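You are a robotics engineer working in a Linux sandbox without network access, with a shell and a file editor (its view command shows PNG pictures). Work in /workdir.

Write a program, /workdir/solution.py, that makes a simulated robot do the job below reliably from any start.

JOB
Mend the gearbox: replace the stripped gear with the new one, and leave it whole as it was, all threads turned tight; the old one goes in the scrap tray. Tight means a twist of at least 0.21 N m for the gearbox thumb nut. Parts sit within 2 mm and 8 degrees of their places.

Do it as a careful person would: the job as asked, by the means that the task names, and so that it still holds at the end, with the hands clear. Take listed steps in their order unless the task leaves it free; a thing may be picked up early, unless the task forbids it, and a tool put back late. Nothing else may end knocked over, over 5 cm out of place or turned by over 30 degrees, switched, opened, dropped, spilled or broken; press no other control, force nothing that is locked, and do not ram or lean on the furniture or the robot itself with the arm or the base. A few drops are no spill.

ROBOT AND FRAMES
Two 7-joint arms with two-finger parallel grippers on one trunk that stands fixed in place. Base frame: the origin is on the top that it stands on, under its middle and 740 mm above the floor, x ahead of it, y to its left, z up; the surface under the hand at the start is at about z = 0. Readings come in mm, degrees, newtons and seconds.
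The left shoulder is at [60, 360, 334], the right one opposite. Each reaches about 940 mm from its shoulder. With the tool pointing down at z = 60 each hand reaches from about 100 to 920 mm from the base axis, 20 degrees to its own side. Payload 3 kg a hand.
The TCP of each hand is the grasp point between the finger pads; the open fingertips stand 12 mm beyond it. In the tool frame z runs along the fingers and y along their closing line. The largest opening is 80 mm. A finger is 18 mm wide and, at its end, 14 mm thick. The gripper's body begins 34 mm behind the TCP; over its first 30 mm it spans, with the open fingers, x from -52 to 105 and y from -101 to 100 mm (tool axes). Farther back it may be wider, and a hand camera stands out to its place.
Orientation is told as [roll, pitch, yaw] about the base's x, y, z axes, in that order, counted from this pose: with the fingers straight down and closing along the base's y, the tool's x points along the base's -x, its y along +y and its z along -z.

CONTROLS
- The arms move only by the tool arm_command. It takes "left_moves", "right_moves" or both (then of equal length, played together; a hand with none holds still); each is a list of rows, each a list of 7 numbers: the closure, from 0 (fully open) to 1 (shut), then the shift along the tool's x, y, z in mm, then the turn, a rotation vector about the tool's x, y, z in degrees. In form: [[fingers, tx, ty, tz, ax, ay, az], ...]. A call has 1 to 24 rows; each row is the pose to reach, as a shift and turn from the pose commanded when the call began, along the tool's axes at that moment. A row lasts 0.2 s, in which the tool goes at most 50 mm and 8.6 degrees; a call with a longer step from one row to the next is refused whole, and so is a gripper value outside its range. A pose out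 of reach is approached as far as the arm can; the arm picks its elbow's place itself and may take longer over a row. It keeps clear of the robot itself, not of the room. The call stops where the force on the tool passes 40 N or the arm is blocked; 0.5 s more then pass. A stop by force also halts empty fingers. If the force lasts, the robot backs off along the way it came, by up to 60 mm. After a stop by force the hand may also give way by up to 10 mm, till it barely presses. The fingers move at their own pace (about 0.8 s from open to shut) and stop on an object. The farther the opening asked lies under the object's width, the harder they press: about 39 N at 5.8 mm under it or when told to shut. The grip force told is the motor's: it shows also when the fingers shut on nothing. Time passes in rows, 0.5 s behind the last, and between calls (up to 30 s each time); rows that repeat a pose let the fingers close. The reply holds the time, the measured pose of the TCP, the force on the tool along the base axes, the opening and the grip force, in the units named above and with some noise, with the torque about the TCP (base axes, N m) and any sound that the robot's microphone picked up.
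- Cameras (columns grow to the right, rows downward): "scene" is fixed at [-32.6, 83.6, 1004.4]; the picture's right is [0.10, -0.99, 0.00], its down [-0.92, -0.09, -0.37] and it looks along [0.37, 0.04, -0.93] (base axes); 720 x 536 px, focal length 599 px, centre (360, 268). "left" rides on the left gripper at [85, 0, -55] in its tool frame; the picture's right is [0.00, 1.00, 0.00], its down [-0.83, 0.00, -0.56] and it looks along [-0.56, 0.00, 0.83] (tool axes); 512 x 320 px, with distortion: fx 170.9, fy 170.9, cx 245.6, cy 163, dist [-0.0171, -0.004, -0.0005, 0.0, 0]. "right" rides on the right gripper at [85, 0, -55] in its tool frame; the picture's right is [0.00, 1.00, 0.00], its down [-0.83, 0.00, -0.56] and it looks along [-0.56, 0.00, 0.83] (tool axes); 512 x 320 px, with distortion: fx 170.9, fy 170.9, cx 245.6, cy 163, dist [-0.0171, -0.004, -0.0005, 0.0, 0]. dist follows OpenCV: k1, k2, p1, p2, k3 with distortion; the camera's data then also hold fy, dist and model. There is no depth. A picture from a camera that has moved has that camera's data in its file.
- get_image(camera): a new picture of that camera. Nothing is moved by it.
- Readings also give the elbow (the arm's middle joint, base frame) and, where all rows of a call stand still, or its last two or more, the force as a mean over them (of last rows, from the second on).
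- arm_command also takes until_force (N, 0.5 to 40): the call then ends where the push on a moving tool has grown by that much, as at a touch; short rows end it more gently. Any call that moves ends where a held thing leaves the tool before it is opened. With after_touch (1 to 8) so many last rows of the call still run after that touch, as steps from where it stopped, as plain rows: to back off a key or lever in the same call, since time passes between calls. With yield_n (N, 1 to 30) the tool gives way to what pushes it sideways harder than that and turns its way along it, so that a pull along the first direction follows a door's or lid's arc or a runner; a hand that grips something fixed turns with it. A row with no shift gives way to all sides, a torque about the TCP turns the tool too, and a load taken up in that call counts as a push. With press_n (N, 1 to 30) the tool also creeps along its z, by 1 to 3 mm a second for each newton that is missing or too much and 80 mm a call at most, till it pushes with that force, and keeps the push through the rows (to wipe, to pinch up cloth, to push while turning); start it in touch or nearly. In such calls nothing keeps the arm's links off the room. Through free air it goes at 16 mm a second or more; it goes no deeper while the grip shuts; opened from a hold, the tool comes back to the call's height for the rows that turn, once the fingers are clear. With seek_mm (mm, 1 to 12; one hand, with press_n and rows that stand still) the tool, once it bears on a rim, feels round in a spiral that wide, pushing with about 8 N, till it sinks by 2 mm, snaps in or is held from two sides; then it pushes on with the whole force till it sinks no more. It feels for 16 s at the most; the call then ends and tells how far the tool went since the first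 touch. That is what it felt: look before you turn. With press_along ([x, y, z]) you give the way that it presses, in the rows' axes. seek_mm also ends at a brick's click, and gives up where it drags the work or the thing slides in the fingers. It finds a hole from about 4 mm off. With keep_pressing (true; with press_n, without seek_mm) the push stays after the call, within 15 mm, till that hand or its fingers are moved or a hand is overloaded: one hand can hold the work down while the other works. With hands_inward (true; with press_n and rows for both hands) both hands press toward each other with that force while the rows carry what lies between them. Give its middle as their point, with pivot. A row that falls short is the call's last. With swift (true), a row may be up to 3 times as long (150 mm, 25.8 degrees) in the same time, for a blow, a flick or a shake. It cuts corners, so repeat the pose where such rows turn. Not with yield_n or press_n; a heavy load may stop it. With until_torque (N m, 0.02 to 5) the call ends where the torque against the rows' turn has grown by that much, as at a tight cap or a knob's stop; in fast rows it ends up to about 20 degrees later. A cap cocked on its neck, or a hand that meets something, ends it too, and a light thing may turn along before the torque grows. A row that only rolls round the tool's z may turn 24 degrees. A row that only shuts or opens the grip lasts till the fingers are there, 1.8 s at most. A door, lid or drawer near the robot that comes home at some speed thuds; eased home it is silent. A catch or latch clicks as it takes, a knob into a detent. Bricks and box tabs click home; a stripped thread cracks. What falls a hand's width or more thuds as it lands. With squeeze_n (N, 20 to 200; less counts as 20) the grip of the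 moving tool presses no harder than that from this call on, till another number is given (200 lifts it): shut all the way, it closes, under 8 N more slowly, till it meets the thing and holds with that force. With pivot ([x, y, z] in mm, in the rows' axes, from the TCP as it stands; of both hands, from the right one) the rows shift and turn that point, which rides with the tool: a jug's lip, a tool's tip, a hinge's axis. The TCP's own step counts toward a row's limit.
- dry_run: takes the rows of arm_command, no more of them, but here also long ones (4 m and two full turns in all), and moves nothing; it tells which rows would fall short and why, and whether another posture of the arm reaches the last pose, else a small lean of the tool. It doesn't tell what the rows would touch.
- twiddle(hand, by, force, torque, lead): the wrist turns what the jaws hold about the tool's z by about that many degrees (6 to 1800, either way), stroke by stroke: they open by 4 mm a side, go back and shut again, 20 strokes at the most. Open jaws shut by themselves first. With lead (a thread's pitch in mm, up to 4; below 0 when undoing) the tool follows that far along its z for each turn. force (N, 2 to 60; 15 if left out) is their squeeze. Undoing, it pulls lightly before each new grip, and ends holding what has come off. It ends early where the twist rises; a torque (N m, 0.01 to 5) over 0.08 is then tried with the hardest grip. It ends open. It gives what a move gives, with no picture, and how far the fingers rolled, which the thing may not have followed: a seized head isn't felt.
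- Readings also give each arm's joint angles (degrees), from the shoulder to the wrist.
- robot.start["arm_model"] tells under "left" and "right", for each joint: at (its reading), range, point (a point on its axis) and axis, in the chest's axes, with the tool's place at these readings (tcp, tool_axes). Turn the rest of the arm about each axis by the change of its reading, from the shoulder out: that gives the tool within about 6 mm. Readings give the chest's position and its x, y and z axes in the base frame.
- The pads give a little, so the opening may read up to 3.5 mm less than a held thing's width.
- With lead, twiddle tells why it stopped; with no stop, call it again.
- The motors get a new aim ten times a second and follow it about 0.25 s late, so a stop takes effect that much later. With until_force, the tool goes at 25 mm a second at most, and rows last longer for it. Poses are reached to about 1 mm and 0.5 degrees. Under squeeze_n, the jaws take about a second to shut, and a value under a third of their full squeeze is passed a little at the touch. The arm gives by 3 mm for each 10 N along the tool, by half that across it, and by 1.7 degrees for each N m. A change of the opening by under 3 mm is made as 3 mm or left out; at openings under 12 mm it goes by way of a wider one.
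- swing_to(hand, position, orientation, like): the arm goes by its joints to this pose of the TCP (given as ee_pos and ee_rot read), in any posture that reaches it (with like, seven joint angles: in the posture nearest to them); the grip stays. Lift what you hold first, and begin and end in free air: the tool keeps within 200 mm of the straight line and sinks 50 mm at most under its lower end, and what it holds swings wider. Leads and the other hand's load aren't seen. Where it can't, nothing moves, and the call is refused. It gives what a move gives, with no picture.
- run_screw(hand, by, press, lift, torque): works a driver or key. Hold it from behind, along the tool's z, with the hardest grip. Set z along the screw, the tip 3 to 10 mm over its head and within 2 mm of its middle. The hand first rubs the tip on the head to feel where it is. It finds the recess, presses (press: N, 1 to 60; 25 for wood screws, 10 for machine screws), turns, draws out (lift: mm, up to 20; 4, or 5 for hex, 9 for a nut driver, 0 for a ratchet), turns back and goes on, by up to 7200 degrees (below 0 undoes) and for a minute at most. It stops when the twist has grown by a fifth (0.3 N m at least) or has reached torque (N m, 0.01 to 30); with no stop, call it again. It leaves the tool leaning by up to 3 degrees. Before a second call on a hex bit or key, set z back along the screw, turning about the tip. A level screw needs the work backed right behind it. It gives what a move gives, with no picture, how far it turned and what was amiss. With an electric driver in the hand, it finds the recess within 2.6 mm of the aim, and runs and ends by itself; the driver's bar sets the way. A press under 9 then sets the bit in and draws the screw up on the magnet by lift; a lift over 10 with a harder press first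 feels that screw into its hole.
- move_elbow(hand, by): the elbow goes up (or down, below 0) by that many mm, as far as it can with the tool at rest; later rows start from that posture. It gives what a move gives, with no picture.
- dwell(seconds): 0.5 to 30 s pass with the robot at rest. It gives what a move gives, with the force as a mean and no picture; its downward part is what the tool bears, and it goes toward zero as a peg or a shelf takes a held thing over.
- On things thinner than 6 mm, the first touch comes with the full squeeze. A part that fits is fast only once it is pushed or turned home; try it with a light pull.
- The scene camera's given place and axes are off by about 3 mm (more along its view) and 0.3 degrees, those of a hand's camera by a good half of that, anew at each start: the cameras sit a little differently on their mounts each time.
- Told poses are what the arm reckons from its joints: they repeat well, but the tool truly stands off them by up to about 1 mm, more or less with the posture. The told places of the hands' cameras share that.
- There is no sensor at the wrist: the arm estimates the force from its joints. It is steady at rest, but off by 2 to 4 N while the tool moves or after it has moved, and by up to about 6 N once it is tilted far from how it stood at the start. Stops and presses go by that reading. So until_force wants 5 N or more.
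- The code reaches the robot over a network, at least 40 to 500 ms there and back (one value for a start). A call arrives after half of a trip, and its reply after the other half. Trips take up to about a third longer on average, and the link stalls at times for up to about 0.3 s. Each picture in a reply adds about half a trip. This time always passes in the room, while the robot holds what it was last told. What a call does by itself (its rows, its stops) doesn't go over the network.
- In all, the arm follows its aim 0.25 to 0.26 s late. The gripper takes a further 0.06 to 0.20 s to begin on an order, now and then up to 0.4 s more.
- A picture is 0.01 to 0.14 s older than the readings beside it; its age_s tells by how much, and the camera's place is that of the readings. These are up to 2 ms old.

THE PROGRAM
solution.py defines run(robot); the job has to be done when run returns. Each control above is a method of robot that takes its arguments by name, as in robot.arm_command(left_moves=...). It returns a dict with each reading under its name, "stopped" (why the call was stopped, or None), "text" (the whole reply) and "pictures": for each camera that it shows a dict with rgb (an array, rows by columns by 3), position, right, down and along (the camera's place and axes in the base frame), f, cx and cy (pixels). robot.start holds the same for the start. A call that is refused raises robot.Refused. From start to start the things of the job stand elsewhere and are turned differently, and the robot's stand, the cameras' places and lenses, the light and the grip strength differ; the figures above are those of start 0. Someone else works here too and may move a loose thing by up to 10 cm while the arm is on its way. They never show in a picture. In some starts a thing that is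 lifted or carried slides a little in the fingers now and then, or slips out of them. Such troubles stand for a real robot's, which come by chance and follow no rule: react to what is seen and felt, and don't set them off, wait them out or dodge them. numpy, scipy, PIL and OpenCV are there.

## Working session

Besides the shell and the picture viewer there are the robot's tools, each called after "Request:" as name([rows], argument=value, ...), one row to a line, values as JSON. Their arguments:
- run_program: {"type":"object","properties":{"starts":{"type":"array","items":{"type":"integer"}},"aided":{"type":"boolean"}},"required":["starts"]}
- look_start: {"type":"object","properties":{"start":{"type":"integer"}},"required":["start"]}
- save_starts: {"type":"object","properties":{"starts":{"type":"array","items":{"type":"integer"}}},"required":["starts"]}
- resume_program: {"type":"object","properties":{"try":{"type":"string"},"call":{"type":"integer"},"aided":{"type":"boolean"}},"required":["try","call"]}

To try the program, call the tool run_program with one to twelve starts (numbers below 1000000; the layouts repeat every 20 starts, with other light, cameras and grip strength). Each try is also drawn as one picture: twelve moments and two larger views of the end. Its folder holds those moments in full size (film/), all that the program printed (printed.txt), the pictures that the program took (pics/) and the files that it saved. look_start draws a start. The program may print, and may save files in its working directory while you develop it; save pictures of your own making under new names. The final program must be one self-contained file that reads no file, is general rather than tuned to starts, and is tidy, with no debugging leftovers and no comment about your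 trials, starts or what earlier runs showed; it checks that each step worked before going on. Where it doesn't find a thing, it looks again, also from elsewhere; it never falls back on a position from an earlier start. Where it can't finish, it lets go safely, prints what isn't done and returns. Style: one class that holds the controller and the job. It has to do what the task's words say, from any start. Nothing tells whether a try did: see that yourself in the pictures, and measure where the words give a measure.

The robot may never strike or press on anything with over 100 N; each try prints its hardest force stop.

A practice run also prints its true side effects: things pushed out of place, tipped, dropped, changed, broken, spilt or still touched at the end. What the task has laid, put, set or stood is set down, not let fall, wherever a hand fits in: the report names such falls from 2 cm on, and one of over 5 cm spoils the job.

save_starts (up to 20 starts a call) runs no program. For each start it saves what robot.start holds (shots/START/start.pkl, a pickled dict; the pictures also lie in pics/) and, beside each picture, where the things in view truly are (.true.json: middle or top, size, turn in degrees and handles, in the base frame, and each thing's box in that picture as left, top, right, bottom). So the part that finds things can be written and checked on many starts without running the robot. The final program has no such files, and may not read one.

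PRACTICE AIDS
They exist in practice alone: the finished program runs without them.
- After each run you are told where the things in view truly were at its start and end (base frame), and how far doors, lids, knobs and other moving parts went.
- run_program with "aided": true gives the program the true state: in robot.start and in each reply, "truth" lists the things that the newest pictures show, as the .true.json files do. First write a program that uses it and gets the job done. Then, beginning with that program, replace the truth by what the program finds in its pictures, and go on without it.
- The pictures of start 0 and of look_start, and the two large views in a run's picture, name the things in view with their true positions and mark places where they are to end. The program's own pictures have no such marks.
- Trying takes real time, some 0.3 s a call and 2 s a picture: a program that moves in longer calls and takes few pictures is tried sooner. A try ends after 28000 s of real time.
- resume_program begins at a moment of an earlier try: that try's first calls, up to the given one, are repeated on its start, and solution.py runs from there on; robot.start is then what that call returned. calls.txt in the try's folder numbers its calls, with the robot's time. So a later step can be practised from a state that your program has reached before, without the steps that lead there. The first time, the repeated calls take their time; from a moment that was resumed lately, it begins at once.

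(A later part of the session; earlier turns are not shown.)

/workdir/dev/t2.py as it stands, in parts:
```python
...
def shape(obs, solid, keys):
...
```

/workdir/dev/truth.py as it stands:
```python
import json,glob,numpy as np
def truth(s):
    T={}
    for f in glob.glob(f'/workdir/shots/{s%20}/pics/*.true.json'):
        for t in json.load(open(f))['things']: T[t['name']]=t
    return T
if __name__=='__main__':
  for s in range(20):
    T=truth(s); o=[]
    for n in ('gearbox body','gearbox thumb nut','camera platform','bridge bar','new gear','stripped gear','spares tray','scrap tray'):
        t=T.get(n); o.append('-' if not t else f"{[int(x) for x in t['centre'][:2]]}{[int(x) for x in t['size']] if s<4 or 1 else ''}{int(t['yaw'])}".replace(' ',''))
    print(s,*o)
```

```bash
cd /workdir; sed -n 1,32p dev/e5.py | cut -c1-220; echo ......; cat dev/e8.py | cut -c1-220; echo ......; cat dev/e9.py | cut -c1-220; grep -h -i -E "seek|felt|sank|left the" runs/00[6-9]_start0/printed.txt | cut -c1-420 | head
```

```text
def run(robot):
    b = B(robot); h = 'left'; b.grip[h] = 1
    def J(h='right'): print('   J', b.st[h+'_joint angles'], [l for l in extra(b.st) if 'joint' not in l])
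    def tr(*names): print('   truth', [(n, b.truth[n].get('centre'), b.truth[n]['yaw'], b.truth[n].get('tilt')) for n in names])
    N, G = 'gearbox thumb nut', 'gearbox body'
    c = np.array([255., 62, 66])
    b.cmd([[1,0,0,0,0,0,0]]*2, h, press_n=8, seek_mm=3); b.show('seek', h); J(h); b.pic(h); tr('new gear', G, 'camera platform')
    p, R = b.pose(h)
    b.move([p[0], p[1], 60], None, h, step=2, until_force=8); b.show('in', h); b.pic(h); tr('new gear', G, 'camera platform')
    b.fingers(32, h); p, R = b.pose(h); b.move(p + [0,0,50], None, h); b.pic(h); b.move(p + [30,-30,45], None, h); b.pic(h); tr('new gear', G, 'camera platform')
    b.move([400, 200, 300], rot(-20), h); b.move([430, 360, 560], rot(0), h)
    h = 'right'
    b.move([400, -200, 300], rot(20)); b.move([400, 180, 120], rot(0)); b.move([440, 180, 70], rot(0)); b.pic()
    q, yaw = b.T('bridge bar'); yaw += 90
    b.move([q[0], q[1], 60], rot(yaw)); b.fingers(40); b.move([q[0], q[1], 25], rot(yaw)); b.move([q[0], q[1], 13.5], rot(yaw), step=2, until_force=8); b.show('at bar')
    b.fingers(0, squeeze_n=40); b.show('grip'); b.pic()
    b.move([q[0], q[1], 115], rot(yaw)); b.move([255, 62, 110], rot(0)); b.move([255, 62, 101], rot(0)); b.pic(); b.show('over'); tr('bridge bar', G)
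    b.move([255, 62, 70], None, step=2, until_force=7); b.show('in'); b.pic(); tr('bridge bar', G)
    b.cmd([[1,0,0,0,0,0,0]]*2, h, press_n=8, seek_mm=3); b.show('seek', h); J(h); b.pic(h); tr('bridge bar', G)
    p, R = b.pose(h)
    b.move([p[0], p[1], 70], None, h, step=2, until_force=8); b.show('in', h); b.pic(h); tr('bridge bar', G)
......
def run(robot):
    b = B(robot); h = 'right'; b.grip[h] = 1 - 37/80
    def J(h='right'): print('   J', b.st[h+'_joint angles'], [l for l in extra(b.st) if 'joint' not in l and 'stops so' not in l])
    def tr(*names): print('   truth', [(n, b.truth[n].get('centre'), b.truth[n]['yaw'], b.truth[n].get('tilt')) for n in names])
    N, G = 'gearbox thumb nut', 'gearbox body'
    b.move([255.2, 62, 90], rot(190))
    o = 1 - 37/80
    for i in range(6):
        rows = [[1,0,0,0,0,0,0]] + [[1,0,0,0,0,0,180*(k+1)/8] for k in range(8)]
        b.cmd(rows)
        b.show('turn')
        rows = [[o,0,0,0,0,0,0]] + [[o,0,0,0,0,0,-180*(k+1)/8] for k in range(8)] + [[o,0,0,0.6,0,0,-180]]
        if i < 5: b.cmd(rows)
    b.fingers(37); b.pic(); tr(N, G)
    b.move(b.pose()[0], rot(100))
    for i in range(8):
        rep = b.upd(robot.twiddle(hand='right', by=120, lead=1.25, force=20, torque=0.3)); b.show('tw'); J(); b.pic(); tr(N, G)
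        if rep['stopped']: break
......
def run(robot):
    b = B(robot); h = 'right'; b.grip[h] = 1 - 42/80
    def tr(): b.pic(); print('   truth', [(b.truth[n].get('centre'), b.truth[n]['yaw']) for n in ('gearbox thumb nut', 'gearbox body')])
    def sh(tag): print(tag, b.st['right_ee_rot'][2], 'Tz', b.st['right_ft_torque'][2], 'g', b.st['right_grasp_force'], b.st['stopped'], [l for l in extra(b.st) if 'joint' not in l and 'mean' not in l])
    b.move([255, 62, 85], rot(110))
    for i in range(3): b.cmd([[b.grip[h],0,0,0,0,0,2]]); sh('free')
    b.fingers(0, squeeze_n=200); sh('shut'); tr()
    for i in range(16):
        b.cmd([[1,0,0,0,0,0,2]]*2); sh('step')
        if i % 3 == 2: tr()
    tr()
seek t 176.8 [255.2, 62.9, 65.4] [-0.2, -0.2, -45.0] F [-2.8, 1.2, 2.9] T [-0.01, -0.06, -0.05] w 22.5 g 39.4 stop stopped in row 2 (left hand): it sank and bears again, or is held from two sides; the commanded pose is now the measured one
   J [26.0, 8.4, 25.5, 162.6, -19.9, 10.2, 25.8] ['right_mean force: [-0.91, -0.19, 2.21]', 'the left tool went since the first touch: [0.3, 0.5, 0.0]', 'stops so far: 1, the hardest at 40 N', 'stopped in row 2 (left hand): it sank and bears again, or is held from two sides; the commanded pose is now the measured one']
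seek t 210.3 [256.4, 61.9, 78.4] [0.7, -0.3, -0.5] F [-0.5, -0.7, 0.7] T [0.31, -0.06, 0.08] w 24.8 g 39.3 stop stopped in row 2 (right hand): it sank and bears again, or is held from two sides; the commanded pose is now the measured one
   J [29.6, 18.9, 31.2, 143.1, -26.4, 21.9, 84.5] ['right_mean force: [1.33, -2.79, 7.85]', 'the right tool went since the first touch: [0.6, -0.5, -0.1]', 'stops so far: 1, the hardest at 40 N', 'stopped in row 2 (right hand): it sank and bears again, or is held from two sides; the commanded pose is now the measured one']
seek t 232.6 [255.2, 61.8, 92.9] [-0.1, 0.0, 170.3] F [-1.3, -0.9, 0.3] T [0.11, -0.24, 0.11] w 27.1 g 38.8 stop stopped in row 2 (right hand): it sank and bears again, or is held from two sides; the commanded pose is now the measured one
   J [3.3, 26.3, 56.1, 141.2, -45.0, 31.3, -73.4] ['right_mean force: [-0.85, -1.29, 5.38]', 'the right tool went since the first touch: [0.0, 0.0, 0.0]', 'stopped in row 2 (right hand): it sank and bears again, or is held from two sides; the commanded pose is now the measured one']
seek t 210.5 [255.2, 62.0, 74.9] [-0.3, -0.5, 0.0] F [0.2, -1.7, 1.2] T [0.25, -0.03, 0.13] w 25.1 g 39.1 stop stopped in row 2 (right hand): it sank and bears again, or is held from two sides; the commanded pose is now the measured one
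   J [31.6, 19.4, 29.7, 142.4, -26.7, 22.8, 84.7] ['right_mean force: [0.79, -1.72, 2.66]', 'the right tool went since the first touch: [0.0, -0.1, -9.1]', 'stopped in row 2 (right hand): it sank and bears again, or is held from two sides; the commanded pose is now the measured one']
seek t 234.5 [254.7, 61.9, 92.5] [0.1, 0.0, -169.5] F [-0.1, -2.6, 0.5] T [0.38, 0.09, 0.17] w 26.9 g 39.6 stop stopped in row 2 (right hand): it sank and bears again, or is held from two sides; the commanded pose is now the measured one
   J [0.1, 29.1, 59.1, 140.5, -49.1, 33.7, -90.9] ['right_mean force: [-1.17, -2.51, 4.97]', 'the right tool went since the first touch: [-0.6, -0.2, -4.0]', 'stopped in row 2 (right hand): it sank and bears again, or is held from two sides; the commanded pose is now the measured one']
```

```bash
cd /workdir; cat dev/e7.py | cut -c1-200 | tail -32; cat runs/008_start0/printed.txt | cut -c1-200 | sed -n 1,200p | grep -v "^   J" | tail -42; grep -h -i "left the\|slip" runs/*/printed.txt runs/*/calls.txt | cut -c1-300 | head -5
```

```text
    b = B(robot); h = 'right'; b.grip[h] = 1
    def J(h='right'): print('   J', b.st[h+'_joint angles'], [l for l in extra(b.st) if 'joint' not in l and 'stops so' not in l])
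    def tr(*names): print('   truth', [(n, b.truth[n].get('centre'), b.truth[n]['yaw'], b.truth[n].get('tilt')) for n in names])
    N, G = 'gearbox thumb nut', 'gearbox body'
    b.fingers(40); p, R = b.pose(); b.move(p + [0,0,45], rot(0)); b.move([440, 180, 120], rot(0)); b.move([440, 180, 70], rot(0)); b.pic()
    for k in range(3):
        q, yaw = b.T('bridge bar'); yaw += 90
        if q[2] > 50: break
        b.move([q[0], q[1], 60], rot(yaw)); b.fingers(40); b.move([q[0], q[1], 22], rot(yaw)); b.move([q[0], q[1], 10], rot(yaw), step=1, until_force=5); b.show('at bar')
        b.fingers(0, squeeze_n=40); b.show('grip'); b.pic()
        b.move([q[0], q[1], 115], rot(yaw)); b.show('lift'); b.pic(); tr('bridge bar')
        if b.st['right_gripper_width'] > 10: break
    b.move([255, 62, 110], rot(0)); b.move([255, 62, 101], rot(0)); b.pic(); b.show('over'); tr('bridge bar', G)
    b.cmd([[1,0,0,0,0,0,0]]*2, h, press_n=8, seek_mm=3); b.show('seek', h); J(h); b.pic(h); tr('bridge bar', G)
    b.fingers(31); p, R = b.pose(); b.move(p + [0,0,45], rot(0))
    b.move([440, -80, 120], rot(20)); b.move([440, -80, 60], rot(20)); b.pic()
    q, yaw = b.T(N)
    b.move([q[0], q[1], 50], rot(20)); b.fingers(42); b.move([q[0], q[1], 25], rot(20)); b.move([q[0], q[1], 14.5], rot(20), step=2, until_force=8); b.show('at nut')
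    b.fingers(0, squeeze_n=40); b.show('grip'); b.pic()
    b.move([q[0], q[1], 115], rot(20)); b.move([255, 62, 110], rot(100)); b.move([255, 62, 102], rot(190)); b.move([256.5, 62, 102], rot(190)); b.pic(); b.show('over'); J(); tr(N, G)
    b.cmd([[1,0,0,0,0,0,0]]*2, h, press_n=6, seek_mm=3); b.show('seek', h); J(h); b.pic(h); tr(N, G)
    o = 1 - 37/80
    for i in range(14):
        rows = [[1,0,0,0,0,0,0]] + [[1,0,0,0,0,0,180*(k+1)/9] for k in range(9)] + [[1,0,0,0,0,0,180]]
        if i == 0: b.cmd(rows[1:], squeeze_n=30, press_n=4)
        else: b.cmd(rows, until_torque=0.15)
        b.show('turn'); J()
        if i in (0, 1, 10) or b.st['stopped']: b.pic(); tr(N, G)
        if b.st['stopped'] or i == 10: break
        rows = [[o,0,0,0,0,0,0]] + [[o,0,0,0,0,0,-180*(k+1)/9] for k in range(9)] + [[o,0,0,0.6,0,0,-180]]
        b.cmd(rows)
    b.fingers(37)
at bar t 201.8 [400.3, 179.4, 12.3] [0.1, -0.2, 0.9] F [0.9, -1.5, 0.2] T [0.14, 0.12, 0.2] w 39.6 g 0.5 stop stopped in row 13 (right hand): the force on the tool changed by as much as was asked; the
grip t 202.8 [400.3, 179.4, 12.3] [0.0, -0.2, 0.9] F [0.6, -1.8, -0.1] T [0.11, 0.08, 0.21] w 25.1 g 38.6 stop None
lift t 204.1 [400.3, 177.7, 114.3] [-0.1, 0.4, 1.4] F [-0.3, -2.1, -0.4] T [0.29, -0.02, -0.04] w 25.1 g 39.4 stop None
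   truth [('bridge bar', [400.0, 178.0, 106.0], -89.0, 1)]
over t 206.6 [254.6, 62.4, 101.0] [0.2, 0.0, -0.2] F [0.6, -0.8, -1.0] T [0.15, 0.12, 0.1] w 25.1 g 38.6 stop None
   truth [('bridge bar', [254.0, 63.0, 93.0], -90.0, 0), ('gearbox body', [255.0, 50.0, 42.0], -90.0, 0)]
seek t 210.5 [255.2, 62.0, 74.9] [-0.3, -0.5, 0.0] F [0.2, -1.7, 1.2] T [0.25, -0.03, 0.13] w 25.1 g 39.1 stop stopped in row 2 (right hand): it sank and bears again, or is held from two sides; the co
   truth [('bridge bar', [255.0, 62.0, 66.0], -90.0, 0), ('gearbox body', [255.0, 50.0, 42.0], -90.0, 0)]
at nut t 220.2 [409.0, -90.4, 14.7] [-0.1, 0.0, 19.8] F [-0.2, -0.4, 1.3] T [0.04, -0.02, 0.09] w 42.1 g 0.1 stop None
grip t 221.2 [409.1, -90.5, 14.6] [-0.1, 0.0, 19.8] F [-0.3, -0.3, 1.2] T [0.03, -0.02, 0.12] w 27.1 g 39.1 stop None
over t 228.8 [256.1, 61.4, 101.6] [0.2, 0.0, -169.5] F [-0.6, -2.6, -0.5] T [0.21, -0.12, 0.05] w 27.1 g 39.1 stop None
   truth [('gearbox thumb nut', [256.0, 62.0, 94.0], 129.0, 0), ('gearbox body', [255.0, 50.0, 42.0], -90.0, 0)]
seek t 234.5 [254.7, 61.9, 92.5] [0.1, 0.0, -169.5] F [-0.1, -2.6, 0.5] T [0.38, 0.09, 0.17] w 26.9 g 39.6 stop stopped in row 2 (right hand): it sank and bears again, or is held from two sides; the c
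   truth [('gearbox thumb nut', [255.0, 62.0, 85.0], 129.0, 0), ('gearbox body', [255.0, 50.0, 42.0], -90.0, 0)]
turn t 237.6 [255.6, 62.0, 91.8] [0.1, -0.2, 10.3] F [0.8, -0.4, 3.1] T [0.02, -0.11, 0.08] w 26.9 g 39.0 stop None
   truth [('gearbox thumb nut', [255.0, 62.0, 84.0], -51.0, 0), ('gearbox body', [255.0, 50.0, 42.0], -90.0, 0)]
turn t 244.7 [255.8, 62.1, 89.0] [0.0, -0.1, 9.9] F [3.2, 0.1, 0.6] T [0.18, -0.01, 0.08] w 27.4 g 26.9 stop None
   truth [('gearbox thumb nut', [255.0, 62.0, 84.0], 128.0, 0), ('gearbox body', [255.0, 50.0, 42.0], -90.0, 0)]
turn t 251.2 [255.8, 61.9, 88.3] [0.0, -0.2, 9.9] F [4.0, 1.0, 1.0] T [0.2, 0.01, 0.05] w 27.4 g 26.8 stop None
turn t 258.7 [255.3, 61.8, 87.8] [-0.1, 0.0, 10.5] F [1.2, -1.7, 0.2] T [0.22, 0.13, 0.0] w 27.4 g 27.2 stop None
turn t 264.4 [255.0, 62.0, 87.7] [0.1, 0.1, 160.1] F [0.2, -1.5, 2.9] T [0.0, -0.06, 0.12] w 27.4 g 26.9 stop stopped in row 4 (right hand): the torque grew by the amount asked; the commanded pose is 
   truth [('gearbox thumb nut', [255.0, 62.0, 82.0], 97.0, 0), ('gearbox body', [255.0, 50.0, 42.0], -90.0, 0)]
```

```bash
cd /workdir; tail -n 3 runs/012_start*/printed.txt | cut -c1-250; cat runs/010_start0/printed.txt | cut -c1-160 | head -60
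```

```text
==> runs/012_start0/printed.txt <==
grip [30.5, 29.9, 38.7] free 0.03 tighten [0.09 0.21 0.46 0.45] (-90.0, -90.0) (-118.0, -90.0)
undo (-41.0, -90.0) fast (-122.0, -92.0) slow (-123.0, -92.0) 0.31 free 0.02

==> runs/012_start12/printed.txt <==
grip [26.8, 27.3, 34.9] free -0.04 tighten [0.05 0.17 0.29 0.36] (-90.0, -90.0) (-117.0, -90.0)
undo (-41.0, -90.0) fast (-119.0, -91.0) slow (-120.0, -91.0) 0.20 free -0.02

==> runs/012_start2/printed.txt <==
grip [20.2, 31.8, 40.0] free 0.04 tighten [0.13 0.21 0.41 0.45] (-90.0, -90.0) (-118.0, -90.0)
undo (-42.0, -90.0) fast (-120.0, -91.0) slow (-121.0, -91.0) 0.28 free -0.01

==> runs/012_start22/printed.txt <==
grip [25.2, 29.0, 36.7] free 0.07 tighten [0.1  0.18 0.37 0.44] (-90.0, -90.0) (-118.0, -90.0)
undo (-42.0, -90.0) fast (-119.0, -90.0) slow (-120.0, -90.0) 0.34 free 0.04
free 108.1 Tz 0.04 g 0.1 None ['stops so far: 1, the hardest at 40 N']
free 106.3 Tz 0.06 g 0.1 None ['stops so far: 1, the hardest at 40 N']
free 104.1 Tz -0.07 g 0.0 None ['stops so far: 1, the hardest at 40 N']
shut 104.1 Tz -0.08 g 38.5 None ['stops so far: 1, the hardest at 40 N']
   truth [([255.0, 62.0, 77.0], 108.0), ([255.0, 50.0, 42.0], -90.0)]
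step 102.4 Tz 0.12 g 39.2 None ['stops so far: 1, the hardest at 40 N']
step 100.3 Tz 0.16 g 38.8 None ['stops so far: 1, the hardest at 40 N']
step 98.3 Tz 0.07 g 39.3 None ['stops so far: 1, the hardest at 40 N']
   truth [([255.0, 62.0, 77.0], 108.0), ([255.0, 50.0, 42.0], -90.0)]
step 96.1 Tz 0.14 g 39.2 None ['stops so far: 1, the hardest at 40 N']
step 94.4 Tz -0.01 g 39.2 None ['stops so far: 1, the hardest at 40 N']
step 92.6 Tz 0.31 g 38.7 None ['stops so far: 1, the hardest at 40 N']
   truth [([255.0, 62.0, 77.0], 108.0), ([255.0, 50.0, 42.0], -90.0)]
step 90.8 Tz 0.2 g 38.8 None ['stops so far: 1, the hardest at 40 N']
step 88.7 Tz 0.39 g 38.9 None ['stops so far: 1, the hardest at 40 N']
step 86.7 Tz 0.24 g 39.2 None ['stops so far: 1, the hardest at 40 N']
   truth [([255.0, 62.0, 77.0], 104.0), ([255.0, 50.0, 42.0], -90.0)]
step 84.9 Tz 0.39 g 38.9 None ['stops so far: 1, the hardest at 40 N']
step 83.0 Tz 0.31 g 38.6 None ['stops so far: 1, the hardest at 40 N']
step 81.0 Tz 0.41 g 39.4 None ['stops so far: 1, the hardest at 40 N']
   truth [([255.0, 62.0, 77.0], 101.0), ([255.0, 50.0, 42.0], -90.0)]
step 78.9 Tz 0.3 g 38.6 None ['stops so far: 1, the hardest at 40 N']
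step 76.7 Tz 0.28 g 38.9 None ['stops so far: 1, the hardest at 40 N']
step 74.5 Tz 0.33 g 39.0 None ['stops so far: 1, the hardest at 40 N']
   truth [([255.0, 62.0, 77.0], 100.0), ([255.0, 50.0, 42.0], -90.0)]
step 72.6 Tz 0.18 g 38.3 None ['stops so far: 1, the hardest at 40 N']
   truth [([255.0, 62.0, 77.0], 100.0), ([255.0, 50.0, 42.0], -90.0)]
```

```bash
cd /workdir && cat > dev/core.py <<'E'
"""Mends the gearbox: its stripped gear goes in the scrap tray, the new one takes its place.

Things are found by colour in the hand cameras' pictures and then measured by laying the edges of
their known shapes on the edges seen. Lengths are in mm and angles in degrees.
"""
from collections import namedtuple
from dataclasses import dataclass

import cv2
import numpy as np
from scipy import ndimage
from scipy.spatial.transform import Rotation


# ---------------------------------------------------------------- geometry

Pose = namedtuple("Pose", "p R")
UP = np.array([0.0, 0.0, 1.0])
TOOL_DOWN = np.diag([-1.0, 1.0, -1.0])


def turn(vector):
    return Rotation.from_rotvec(vector, degrees=True).as_matrix()


def turn_vector(R):
    return Rotation.from_matrix(R).as_rotvec(degrees=True)


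def heading(R):
    return np.degrees(np.arctan2(R[1, 0] - R[0, 1], R[0, 0] + R[1, 1]))


def tilt(pose):
    return np.degrees(np.arccos(np.clip(pose.R[2, 2], -1, 1)))


def direction(angle):
    return np.stack([np.cos(np.radians(angle)), np.sin(np.radians(angle))], -1)


def wrap(angle, period=360.0):
    return (angle + period / 2) % period - period / 2


def at_height(xy, z):
    return np.concatenate([xy, np.full((*np.shape(xy)[:-1], 1), float(z))], -1)


def upright(xy, z, yaw=0.0):
    return Pose(at_height(xy, z), turn(yaw * UP))


def pointing_down(xy, z, yaw=0.0, pitch=0.0):
    return Pose(at_height(xy, z), turn(yaw * UP) @ turn([0, pitch, 0]) @ TOOL_DOWN)


def raised(pose, by):
    return Pose(pose.p + by * UP, pose.R)


def spun(pose, by):
    return Pose(pose.p, pose.R @ turn(by * UP))


def compose(a, b):
    return Pose(a.p + a.R @ b.p, a.R @ b.R)


def inverse(pose):
    return Pose(-pose.p @ pose.R, pose.R.T)


def to_base(pose, points):
    return points @ pose.R.T + pose.p


def to_local(pose, points):
    return (points - pose.p) @ pose.R


def apart(a, b):
    return np.linalg.norm(a.p[:2] - b.p[:2])


# ---------------------------------------------------------------- the things of the job

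# An upright block with rounded corners. edges names what is traced of its top face: "none", "all",
# "far" (where no side shows), "bright" (lighter than its surround) or "hole" (darker).
Solid = namedtuple("Solid", "x y half_x half_y corner bottom top edges teeth phase", defaults=("none", 0, 0.0))
# Points at one height that show a colour (weight above 0) or must not show it (below 0).
Mark = namedtuple("Mark", "colour weight xy z")


@dataclass(frozen=True, eq=False)
class Thing:
    name: str
    solids: list
    marks: list
    period: float       # the turn that leaves it looking the same
    width: float = 0    # between the fingers
    depth: float = 0    # of its foot under the grasp point
    seat: float = 0     # height of its foot in the whole gearbox


def disc(x, y, radius, bottom, top, edges="none", teeth=0):
    return Solid(x, y, radius, radius, radius, bottom, top, edges, teeth)


def ring(radius, x=0.0):
    return [x, 0] + radius * direction(np.arange(0, 360, 30))


def frame(half_x, half_y, x=0.0):
    return [x, 0] + np.array([[i, j] for i in (-1, -0.5, 0, 0.5, 1) for j in (-1, -0.5, 0, 0.5, 1)
                              if 1 in (abs(i), abs(j))]) * [half_x, half_y]


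def walls(half_x, half_y, top):
    return ([Solid(side * (half_x - 2), 0, 2, half_y, 0, 0, top) for side in (1, -1)]
            + [Solid(0, side * (half_y - 2), half_x, 2, 0, 0, top) for side in (1, -1)])


def gear(name, colour, edges):
    solids = [disc(0, 0, 11.8, 10, 22, "all"), disc(0, 0, 4.1, 0, 22, "hole"), disc(0, 0, 26, 0, 10, edges, 24)]
    marks = [Mark(colour, 0.3, ring(8), 22), Mark(colour, 0.7, ring(19), 10), Mark(colour, -0.7, ring(34), 10)]
    return Thing(name, solids, marks, 15, width=24, depth=24, seat=40)


STUD_TOP, THREAD_START, LEAD = 83.0, 78.0, 1.25
BODY = Solid(-12, 0, 85, 50, 2, 0, 36, "far")
PINION = disc(38, 0, 16, 40, 50, "bright", 14)
PLATFORM = disc(-52, 0, 30, 40, 50, "none", 28)
GEARBOX = Thing(
    "gearbox",
    [BODY, PINION, PLATFORM, disc(-52, 0, 19, 65, 67, "bright"), disc(-52, 0, 21, 60, 66), disc(-52, 0, 3, 66, 74),
     disc(0, 0, 4, 36, STUD_TOP)] + [disc(0, y, radius, 36, top) for y in (38, -38) for radius, top in ((6, 62), (3, 73))],
    [Mark("warm", 0.35, ring(14, -52), 67), Mark("warm", 0.2, ring(9, 38), 50), Mark("dark", 0.45, frame(79, 44, -12), 36),
     Mark("mat", -0.3, frame(79, 44, -12), 36), Mark("warm", -0.2, ring(27, -52), 55)], 360)
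SCRAP_TRAY = Thing("scrap tray", walls(65, 65, 30),
                   [Mark("red", 1, frame(56, 56), 30), Mark("red", -0.7, frame(74, 74), 30)], 90)
SPARES_TRAY = Thing("spares tray", walls(90, 100, 12),
                    [Mark("pale", 1, frame(80, 90), 8), Mark("pale", -1, frame(100, 110), 8)], 180)
NUT = Thing("thumb nut", [disc(0, 0, 13.9, 0, 14, "all"), disc(0, 0, 4.3, 0, 14, "hole")],
            [Mark("brass", 1, ring(9), 14), Mark("brass", -0.8, ring(21), 14)], 15, width=28, depth=14.5, seat=70)
BAR = Thing("bridge bar",
            [Solid(0, 0, 13.1, 47.2, 4.6, 0, 8, "all")] + [disc(0, y, r, 0, 8, "hole") for y, r in ((-38, 3.1), (0, 4.2), (38, 3.1))],
            [Mark("blue", 1, frame(9, 43), 8), Mark("blue", -0.7, frame(19, 53), 8)], 180, width=26, depth=12, seat=62)
OLD_GEAR = gear("stripped gear", "brown", "all")
NEW_GEAR = gear("new gear", "white", "bright")


def outside(solid, xy):
    """Signed distance of points from a solid's outline."""
    q = np.abs(xy - [solid.x, solid.y]) - [solid.half_x, solid.half_y] + solid.corner
    return np.linalg.norm(np.maximum(q, 0), axis=-1) + np.minimum(q.max(-1), 0) - solid.corner


def outline(solid):
    """Points along a solid's outline, with their outward normals."""
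    if solid.teeth:
        angles = solid.phase + 360 / solid.teeth * np.arange(solid.teeth)
        tooth = [(0, 0, 0), (1.4, 1.2, 68), (1.4, -1.2, -68), (2.8, 1.6, 68), (2.8, -1.6, -68)]
        points = [(solid.corner - drop) * direction(angles) + aside * direction(angles + 90) for drop, aside, _ in tooth]
        return np.concatenate(points) + [solid.x, solid.y], np.concatenate([direction(angles + a) for _, _, a in tooth])
    points, angles, bend = [], [], int(solid.corner)
    corners = (np.array([solid.half_x, solid.half_y]) - solid.corner) * [[1, 1], [-1, 1], [-1, -1], [1, -1]]
    for k in range(4):
        side = corners[(k + 1) % 4] - corners[k]
        straight = int(np.linalg.norm(side) / 3)
        points += [corners[k]] * bend + [corners[k] + side * (i + 0.5) / straight for i in range(straight)]
        angles += [90 * (k + (i + 0.5) / bend) for i in range(bend)] + [90 * (k + 1)] * straight
    normals = direction(np.array(angles))
    return np.array(points) + solid.corner * normals + [solid.x, solid.y], normals


def hidden(bodies, points, eye, margin=1.5):
    """Which points are covered, as seen from eye, by any of the bodies (pairs of a pose and solids)."""
    covered = np.zeros(points.shape[:-1], bool)
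    for pose, solids in bodies:
        local, source = to_local(pose, points), to_local(pose, eye)
        for solid in solids:
            if solid.edges != "hole" and source[2] > solid.top:
                z = np.linspace(solid.bottom, solid.top, 7).reshape(-1, *[1] * points.ndim)
                crossing = local + (source - local) * (z - local[..., 2:]) / np.maximum(source[2] - local[..., 2:], 1)
                covered |= ((z[..., 0] > local[..., 2] + 0.5) & (outside(solid, crossing[..., :2]) < margin)).any(0)
    return covered


def clearance(bodies, points):
    """Least distance of the points from the bodies."""
    least = np.inf
    for pose, solids in bodies:
        local = to_local(pose, points)
        for solid in solids:
            least = min(least, np.maximum(outside(solid, local[:, :2]), local[:, 2] - solid.top).min())
    return least


# ---------------------------------------------------------------- pictures

FINGER = [(13, -1, 16), (-7, -1, 19), (-26, 10, 38)]  # along the tool's z: inner and outer face
MAT_RGB = np.array([0.36, 0.50, 0.47])
CELL = 2.5


def camera(view, mount=None):
    """Place and axes (rows: right, down, along) of a picture's camera, corrected by its mounting error."""
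    mount = view["mount"] if mount is None else mount
    return view["position"] + mount[:3] @ view["axes"], turn(mount[3:]).T @ view["axes"]


def project(view, points, mount=None):
    place, axes = camera(view, mount)
    local = (points - place) @ axes.T
    x, y = np.moveaxis(np.clip(local[..., :2] / np.maximum(local[..., 2:], 1.0), -2.2, 2.2), -1, 0)
    k1, k2, p1, p2, k3 = view.get("dist", np.zeros(5))
    r2 = np.minimum(x * x + y * y, 4.5)
    radial = 1 + r2 * (k1 + r2 * (k2 + r2 * k3))
    u = x * radial + 2 * p1 * x * y + p2 * (r2 + 2 * x * x)
    v = y * radial + p1 * (r2 + 2 * y * y) + 2 * p2 * x * y
    return np.stack([view["f"] * u + view["cx"], view.get("fy", view["f"]) * v + view["cy"]], -1)


def sample(image, pixels):
    """Interpolated values of an image at an array of pixel positions; zero outside it."""
    if image.ndim == 3:
        return np.stack([sample(image[..., c], pixels) for c in range(image.shape[2])], -1)
    return ndimage.map_coordinates(image, [pixels[..., 1], pixels[..., 0]], order=1)


def camera_axes(picture):
    u, _, vt = np.linalg.svd(np.array([picture["right"], picture["down"], picture["along"]], float))
    return u @ vt


def make_view(picture, tcp, rig, mount, opening):
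    """A hand camera's picture, tied to the tool, with its colours sorted and the hand itself masked."""
    view = dict(picture, axes=camera_axes(picture), mount=mount)
    tool = view["tool"] = Pose(tcp, view["axes"].T @ rig.R)
    view["position"] = to_base(tool, rig.p)
    rgb = cv2.GaussianBlur(view["rgb"].astype(np.float32) / 255, (0, 0), 0.6)
    view["lab"] = cv2.cvtColor(rgb, cv2.COLOR_RGB2Lab)

    clear = view["clear"] = np.zeros(rgb.shape[:2], np.float32)
    clear[5:int(project(view, to_base(tool, -22 * UP))[1]), 5:-5] = 1
    for side in (1, -1):
        for section in zip(FINGER, FINGER[1:]):
            corners = [[x, side * (opening / 2 + y), z] for x in (-11, 11) for z, *faces in section for y in faces]
            pixels = project(view, to_base(tool, np.array(corners))).round().astype(np.int32)
            cv2.fillConvexPoly(clear, cv2.convexHull(pixels), 0)

    hue, vivid, _ = cv2.split(cv2.cvtColor(rgb, cv2.COLOR_RGB2HSV))
    teal = (hue > 135) & (hue < 200) & (vivid > 0.12) & (clear > 0)
    if teal.sum() > 2000:
        rgb = (rgb * MAT_RGB / np.median(rgb[teal], axis=0)).astype(np.float32)
    hue, vivid, light = cv2.split(cv2.cvtColor(rgb, cv2.COLOR_RGB2HSV))
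    colours = dict(
        mat=(hue > 135) & (hue < 198) & (vivid > 0.13), blue=(hue > 203) & (hue < 245) & (vivid > 0.3),
        red=((hue < 13) | (hue > 345)) & (vivid > 0.5), brown=(hue > 13) & (hue < 31) & (vivid > 0.5),
        brass=(hue > 33) & (hue < 70) & (vivid > 0.42), warm=(hue > 20) & (hue < 65) & (vivid > 0.4),
        pale=(hue > 15) & (hue < 70) & (vivid < 0.42) & (light > 0.35), dark=(vivid < 0.3) & (light < 0.48),
        white=np.log(np.maximum(rgb.min(2), 0.3)) + 2)
    view.update({name: shown * clear for name, shown in colours.items()})
    return view


def plan_view(view, colour, points):
    """How much each point of a level grid shows a colour; white counts as such against its surround."""
    plan = sample(view[colour], project(view, points))
    if colour == "white":
        wide = cv2.getStructuringElement(cv2.MORPH_ELLIPSE, (int(70 / CELL) | 1,) * 2)
        plan = np.clip(cv2.morphologyEx(plan, cv2.MORPH_TOPHAT, wide) / 0.15, 0, 1)
    return plan


def level_grid(middle, half_size):
    steps = [np.arange(-int(half / CELL), int(half / CELL) + 1) * CELL for half in half_size]
    return middle + np.stack(np.meshgrid(*steps, indexing="ij"), -1)


def likely_places(view, thing, middle, half_size, height, allowed):
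    """The few upright poses at this height where the picture best shows a thing's colours."""
    pad = int(max(np.linalg.norm(mark.xy, axis=1).max() for mark in thing.marks) / CELL) + 1
    grid = level_grid(middle, np.add(half_size, pad * CELL))
    plans = [plan_view(view, mark.colour, at_height(grid, height + mark.z)) for mark in thing.marks]
    grid = grid[pad:-pad, pad:-pad]
    rows, columns = grid.shape[:2]
    yaws = np.arange(0, thing.period, 5 if thing.period > 15 else 15)
    scores = np.zeros((len(yaws), rows, columns), np.float32)
    for score, yaw in zip(scores, yaws):
        for plan, mark in zip(plans, thing.marks):
            cells = np.round(mark.xy @ turn(yaw * UP)[:2, :2].T / CELL).astype(int) + pad
            score += mark.weight / len(cells) * sum(plan[i:i + rows, j:j + columns] for i, j in cells)
    scores = ndimage.gaussian_filter(scores, (0.6, 0.8, 0.8), mode=("wrap", "nearest", "nearest"))
    best, places = scores.max(0) * allowed(grid), []
    while len(places) < 3 and best.max() > 0.42:
        i, j = np.unravel_index(best.argmax(), best.shape)
        places.append((best[i, j], upright(grid[i, j], height, yaws[scores[:, i, j].argmax()])))
        best[np.linalg.norm(grid - grid[i, j], axis=2) < 25] = 0
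    return places


def traced(view, solid, pose, bodies, mount):
    """The edge points of a solid that a picture should show, and their tangents, in the thing's frame."""
    eye = camera(view, mount)[0]
    source = to_local(pose, eye)
    xy, normals = outline(solid)
    side_shown = ((source[:2] - xy) * normals).sum(1) * (solid.top - solid.bottom) / max(source[2] - solid.top, 1)
    keep = {"far": side_shown < 0, "all": (side_shown < 0.3) | (side_shown > 2.5)}.get(solid.edges, True)
    points = at_height(xy, solid.top)
    placed = to_base(pose, points)
    keep = keep & (sample(view["clear"], project(view, placed, mount)) > 0.9) & ~hidden(bodies, placed, eye)
    return points[keep], np.cross(UP, at_height(normals, 0))[keep]


def nearest_edges(view, pixels, normals, reach, edges):
    """Offset along each normal to the clearest edge nearby, and how far that edge is to be trusted."""
    steps = np.arange(-reach - 1.5, reach + 1.51, 0.5)
    line = pixels[:, None] + steps[None, :, None] * normals[:, None]
    tangents = normals[:, None, ::-1] * [1, -1]
    profile = sum(sample(view["lab"], line + side * tangents) for side in (-0.7, 0, 0.7)) / 3
    change = profile[:, 4:] - profile[:, :-4]
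    slope = np.linalg.norm(change, axis=2)
    before, here, after, steps = slope[:, :-2], slope[:, 1:-1], slope[:, 2:], steps[3:-3]
    polarity = {"bright": -1, "hole": 1}.get(edges, 0)
    peaks = (here >= before) & (here >= after) & (polarity * change[:, 1:-1, 0] >= 0)
    best = np.arange(len(pixels)), (peaks * np.sqrt(here) * np.exp(-0.5 * (steps / reach) ** 2)).argmax(1)
    between = 0.25 * (before - after) / np.minimum(before - 2 * here + after, -1e-6)
    return steps[best[1]] + between[best].clip(-0.5, 0.5), peaks[best] * np.clip((here[best] - 2) / 6, 0, 1)


def tooth_phase(views, solid, pose, bodies, mount=None):
    """The angle at which a gear's teeth stand in its thing's frame."""
    angles = np.arange(12 * solid.teeth) * 30 / solid.teeth
    circle = to_base(pose, at_height([solid.x, solid.y] + (solid.corner - 2.2) * direction(angles), solid.top))
    total = 0j
    for view in views:
        pixels = project(view, circle, mount)
        seen = (sample(view["clear"], pixels) > 0.9) & ~hidden(bodies, circle, camera(view, mount)[0])
        light = sample(view["lab"][..., 0], pixels)
        ripple = (light - ndimage.uniform_filter1d(light, 12, mode="wrap")) * seen
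        total += ripple @ np.exp(1j * np.radians(angles) * solid.teeth)
    return np.degrees(np.angle(total)) / solid.teeth


Fit = namedtuple("Fit", "pose quality mount")


def fit(views, thing, guess, slack, others=(), mount_slack=(0,) * 6):
    """Move a thing's pose (and the camera's mounting error) until its edges lie on those in the pictures.

    slack is how far the guess may be off along and about the thing's own axes; others are the bodies
    that may cover it. The quality is the share of its edge points that were found in place."""
    spread = np.concatenate([slack, mount_slack]).clip(1e-4)
    solids, x = list(thing.solids), np.zeros(12)

    def state(x):
        return compose(guess, Pose(x[:3], turn(x[3:6]))), views[0]["mount"] + x[6:]

    for stage, reach in enumerate((6, 4, 3, 2, 1.5, 1.5)):
        pose, mount = state(x)
        nudged = [state(x + 0.01 * nudge) for nudge in np.eye(12)]
        bodies, found = [(pose, solids), *others], []
        for i, solid in enumerate(solids):
            if solid.edges == "none" or (solid.teeth and stage < 3):
                continue
            if solid.teeth and stage == 3:
                solid = solids[i] = solid._replace(phase=tooth_phase(views, solid, pose, bodies, mount))
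            for view in views:
                points, tangents = traced(view, solid, pose, bodies, mount)
                pixels = project(view, to_base(pose, points), mount)
                along = project(view, to_base(pose, points + 0.1 * tangents), mount) - pixels
                normals = along[:, ::-1] * [-1, 1] / np.linalg.norm(along, axis=1, keepdims=True).clip(1e-9)
                slopes = [((project(view, to_base(p, points), m) - pixels) * normals).sum(1) / 0.01 for p, m in nudged]
                found.append(np.column_stack([*nearest_edges(view, pixels, normals, reach, solid.edges), *slopes]))
        found = np.concatenate(found)
        gap, trust, slopes, step = found[:, 0], found[:, 1], found[:, 2:], np.zeros(12)
        for scale in reach * np.array([1, 0.7, 0.5, 0.4, 0.3, 0.3]):
            weight = trust / (1 + ((gap - slopes @ step) / scale) ** 2) ** 2
            step = np.linalg.solve(slopes.T @ (weight[:, None] * slopes) + np.diag(spread ** -2.0),
                                   slopes.T @ (weight * gap) - x / spread ** 2)
        x = x + step
    pose, mount = state(x)
    if solids[-1].teeth:
        pose = spun(pose, solids[-1].phase)
    in_place = (np.abs(gap - slopes @ step) < 0.8) & (trust > 0.1)
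    return Fit(pose, in_place.sum() / max(len(gap), 30 * len(views)), mount)
E
cat > dev/ld.py <<'E'
import json, glob, numpy as np, cv2, sys
sys.path.insert(0,'/workdir/dev')
from PIL import Image
from core import *
from truth import truth
np.set_printoptions(precision=2,suppress=True,linewidth=200)
def raw(f):
    d=json.load(open(f[:-4]+'.json')); d['rgb']=np.array(Image.open(f).convert('RGB')); d['file']=f
    for k in ('position','right','down','along','dist'):
        if k in d: d[k]=np.array(d[k],float)
    return d
def mont(ims,out,cols):
    w=max(i.shape[1] for i in ims); h=max(i.shape[0] for i in ims)
    M=np.zeros((h*((len(ims)+cols-1)//cols),w*cols,3),np.uint8)
    for k,i in enumerate(ims): M[k//cols*h:k//cols*h+i.shape[0],k%cols*w:k%cols*w+i.shape[1]]=i
    Image.fromarray(M).save(out)
_a=np.radians(34.28); AT=np.array([[0,1,0],[-np.cos(_a),0,-np.sin(_a)],[-np.sin(_a),0,np.cos(_a)]])
RIG=Pose(np.array([85.,0,-55]),AT)
def load(f,w=80,m=np.zeros(6)):
    d=raw(f); R=np.array([d['right'],d['down'],d['along']]).T@AT
    return make_view(d,d['position']-R@RIG.p,RIG,m,w)
def overlay(v,items,sc=3,crop=True):
    P=[]
    for thing,pose in items:
        for s in thing.solids:
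            if s.edges!='none' or len(thing.solids)==4: P.append(project(v,to_base(pose,at_height(outline(s)[0],s.top))))
    px=np.concatenate(P)
    x0,y0=np.maximum(px.min(0)-15,0).astype(int) if crop else (0,0); x1,y1=(px.max(0)+15).astype(int) if crop else (512,320)
    im=cv2.resize(v['rgb'][y0:y1,x0:x1],None,fx=sc,fy=sc,interpolation=cv2.INTER_CUBIC).copy()
    for p in px: cv2.circle(im,tuple(np.round((p-[x0,y0]+.5)*sc-.5).astype(int)),1,(255,0,255),-1)
    return im
E
cat > dev/t9.py <<'E'
from ld import *
import time
ok=lambda g: np.ones(g.shape[:2])
for s in (1,2,3,4,8,9,11,12,13,16,17,18):
    T=truth(s); vs=[load(f) for f in sorted(glob.glob(f'/workdir/runs/011_start{s}/pics/0[0-9][0-9]_[lr]*.png'))[2:]]
    for v in [v for v in vs if v['position'][2]>380]:
        o=[]; t=time.time()
        for th,n,h in ((GEARBOX,'gearbox thumb nut',0),(SCRAP_TRAY,'scrap tray',0),(SPARES_TRAY,'spares tray',0),(NEW_GEAR,'new gear',4)):
            L=likely_places(v,th,np.array([300,0]),(220,520),h,ok)
            e='' if n not in T or not L else '%4.1f %3.0f'%(np.linalg.norm(L[0][1].p[:2]-T[n]['centre'][:2]),wrap(heading(L[0][1].R)-T[n]['yaw']-(180 if th is GEARBOX else 90),th.period))
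            o.append('%-15s %8s'%(' '.join('%.2f'%a for a,_ in L),e))
        print('%2d'%s,' | '.join(o),'%.1f'%(time.time()-t))
E
python dev/t9.py
```

```text
 1 0.92 0.78 0.53   2.0  -2 | 0.96 0.55 0.55   5.7   1 | 0.97 0.49 0.49           | 0.76 0.70 0.69  360.7  -2 0.4
 1 0.88 0.74 0.49   2.0  -2 | 0.99 0.55 0.55   4.6   1 | 0.97 0.50 0.49           | 0.71 0.70 0.69  293.8  -2 0.3
 2 0.90 0.74 0.57   3.2   0 | 0.99 0.55 0.55   5.0   1 | 0.98 0.53 0.49   2.5 -90 | 0.73 0.67 0.66  333.6   0 0.3
 2 0.85 0.69 0.53   2.0   0 | 0.99 0.55 0.55   2.5   1 | 0.98 0.49 0.49   0.0 -90 | 0.72 0.68 0.66  331.5   0 0.3
 3 0.84 0.69 0.51   3.0   0 | 0.98 0.56 0.55   4.3   1 | 0.98 0.49 0.49           | 0.74 0.73 0.70  206.8   0 0.3
 3 0.64 0.56 0.43   5.4  -5 | 1.00 0.56 0.55   1.8   1 | 0.95 0.50 0.49           | 0.78 0.71 0.67  338.8   0 0.3
 4 0.90 0.73 0.57   3.4   1 | 0.99 0.55 0.55   6.0  -2 | 0.98 0.53 0.49   3.2 -89 | 0.74 0.72 0.72  888.4   6 0.3
 4 0.81 0.70 0.54   1.6   1 | 0.98 0.55 0.55   2.2  -2 | 0.98 0.49 0.48   2.5 -89 | 0.67 0.66 0.66  703.1   6 0.3
 8 0.91 0.73 0.47   1.5  -3 | 0.91 0.55 0.55   5.0   3 | 0.99 0.49 0.49   2.5 -90 | 0.70 0.69 0.67  224.7   0 0.3
 8 0.85 0.71 0.43   3.5   2 | 0.98 0.55 0.55   5.6  -2 | 0.99 0.49 0.49   2.5 -90 | 0.69 0.69 0.65  520.6   0 0.3
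 9 0.93 0.74 0.51   3.8  -2 | 0.93 0.56 0.56  12.0   0 | 0.98 0.49 0.49           | 0.72 0.69 0.66  352.5   0 0.3
 9 0.83 0.60 0.48   3.6  -2 | 0.98 0.56 0.56   7.4   0 | 0.99 0.49 0.49           | 0.70 0.68 0.68  187.6   0 0.3
11 0.88 0.72 0.48   4.1   0 | 0.87 0.56 0.56  13.8   1 | 0.99 0.56 0.50   5.6 -90 | 0.74 0.70 0.68  264.4   0 0.3
11 0.83 0.69 0.45   5.3   0 | 0.98 0.55 0.55  11.4   1 | 0.99 0.56 0.50   5.6 -90 | 0.71 0.69 0.66  257.7   0 0.3
12 0.90 0.75 0.53   4.5   0 | 0.99 0.55 0.55  10.5   1 | 0.98 0.49 0.49   2.5 -90 | 0.84 0.67 0.65  225.3   0 0.3
12 0.87 0.70 0.49   3.2   0 | 1.00 0.55 0.55   3.4   1 | 0.99 0.60 0.49   2.5 -90 | 0.69 0.68 0.64  614.5   0 0.3
13 0.90 0.78 0.55   3.0   2 | 0.99 0.55 0.55   3.4  -1 | 0.99 0.53 0.49   5.2 -90 | 0.69 0.68 0.67  277.5  -5 0.3
13 0.91 0.72 0.51   2.0   2 | 0.99 0.55 0.55   1.1  -1 | 0.99 0.53 0.49   4.0 -90 | 0.68 0.64 0.63  688.2  -5 0.3
16 0.89 0.76 0.50   3.2   0 | 0.86 0.79 0.55   4.7   2 | 0.98 0.53 0.50   3.5 -90 | 0.74 0.69 0.68  283.4   0 0.3
16 0.91 0.79 0.48   2.0   0 | 0.96 0.55 0.55  10.1   2 | 0.99 0.51 0.49   2.5 -90 | 0.69 0.69 0.68  234.5   0 0.3
17 0.91 0.78 0.48   4.0   3 | 0.97 0.56 0.55   6.1   0 | 0.99 0.49 0.49   2.5 -90 | 0.70 0.69 0.68   5.1   0 0.3
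17 0.90 0.75 0.47   2.5   3 | 1.00 0.55 0.55   6.1   0 | 0.99 0.49 0.49   2.0 -90 | 0.68 0.63 0.63  595.3   0 0.3
18 0.92 0.78 0.49   3.0  -2 | 0.95 0.55 0.55   7.4  -3 | 0.99 0.49 0.49   5.6 -90 | 0.70 0.70 0.66  295.6   0 0.4
18 0.85 0.69 0.50   0.5   3 | 0.98 0.55 0.55   5.8   2 | 0.98 0.49 0.49   0.0 -90 | 0.68 0.68 0.67  60.1   0 0.4
```

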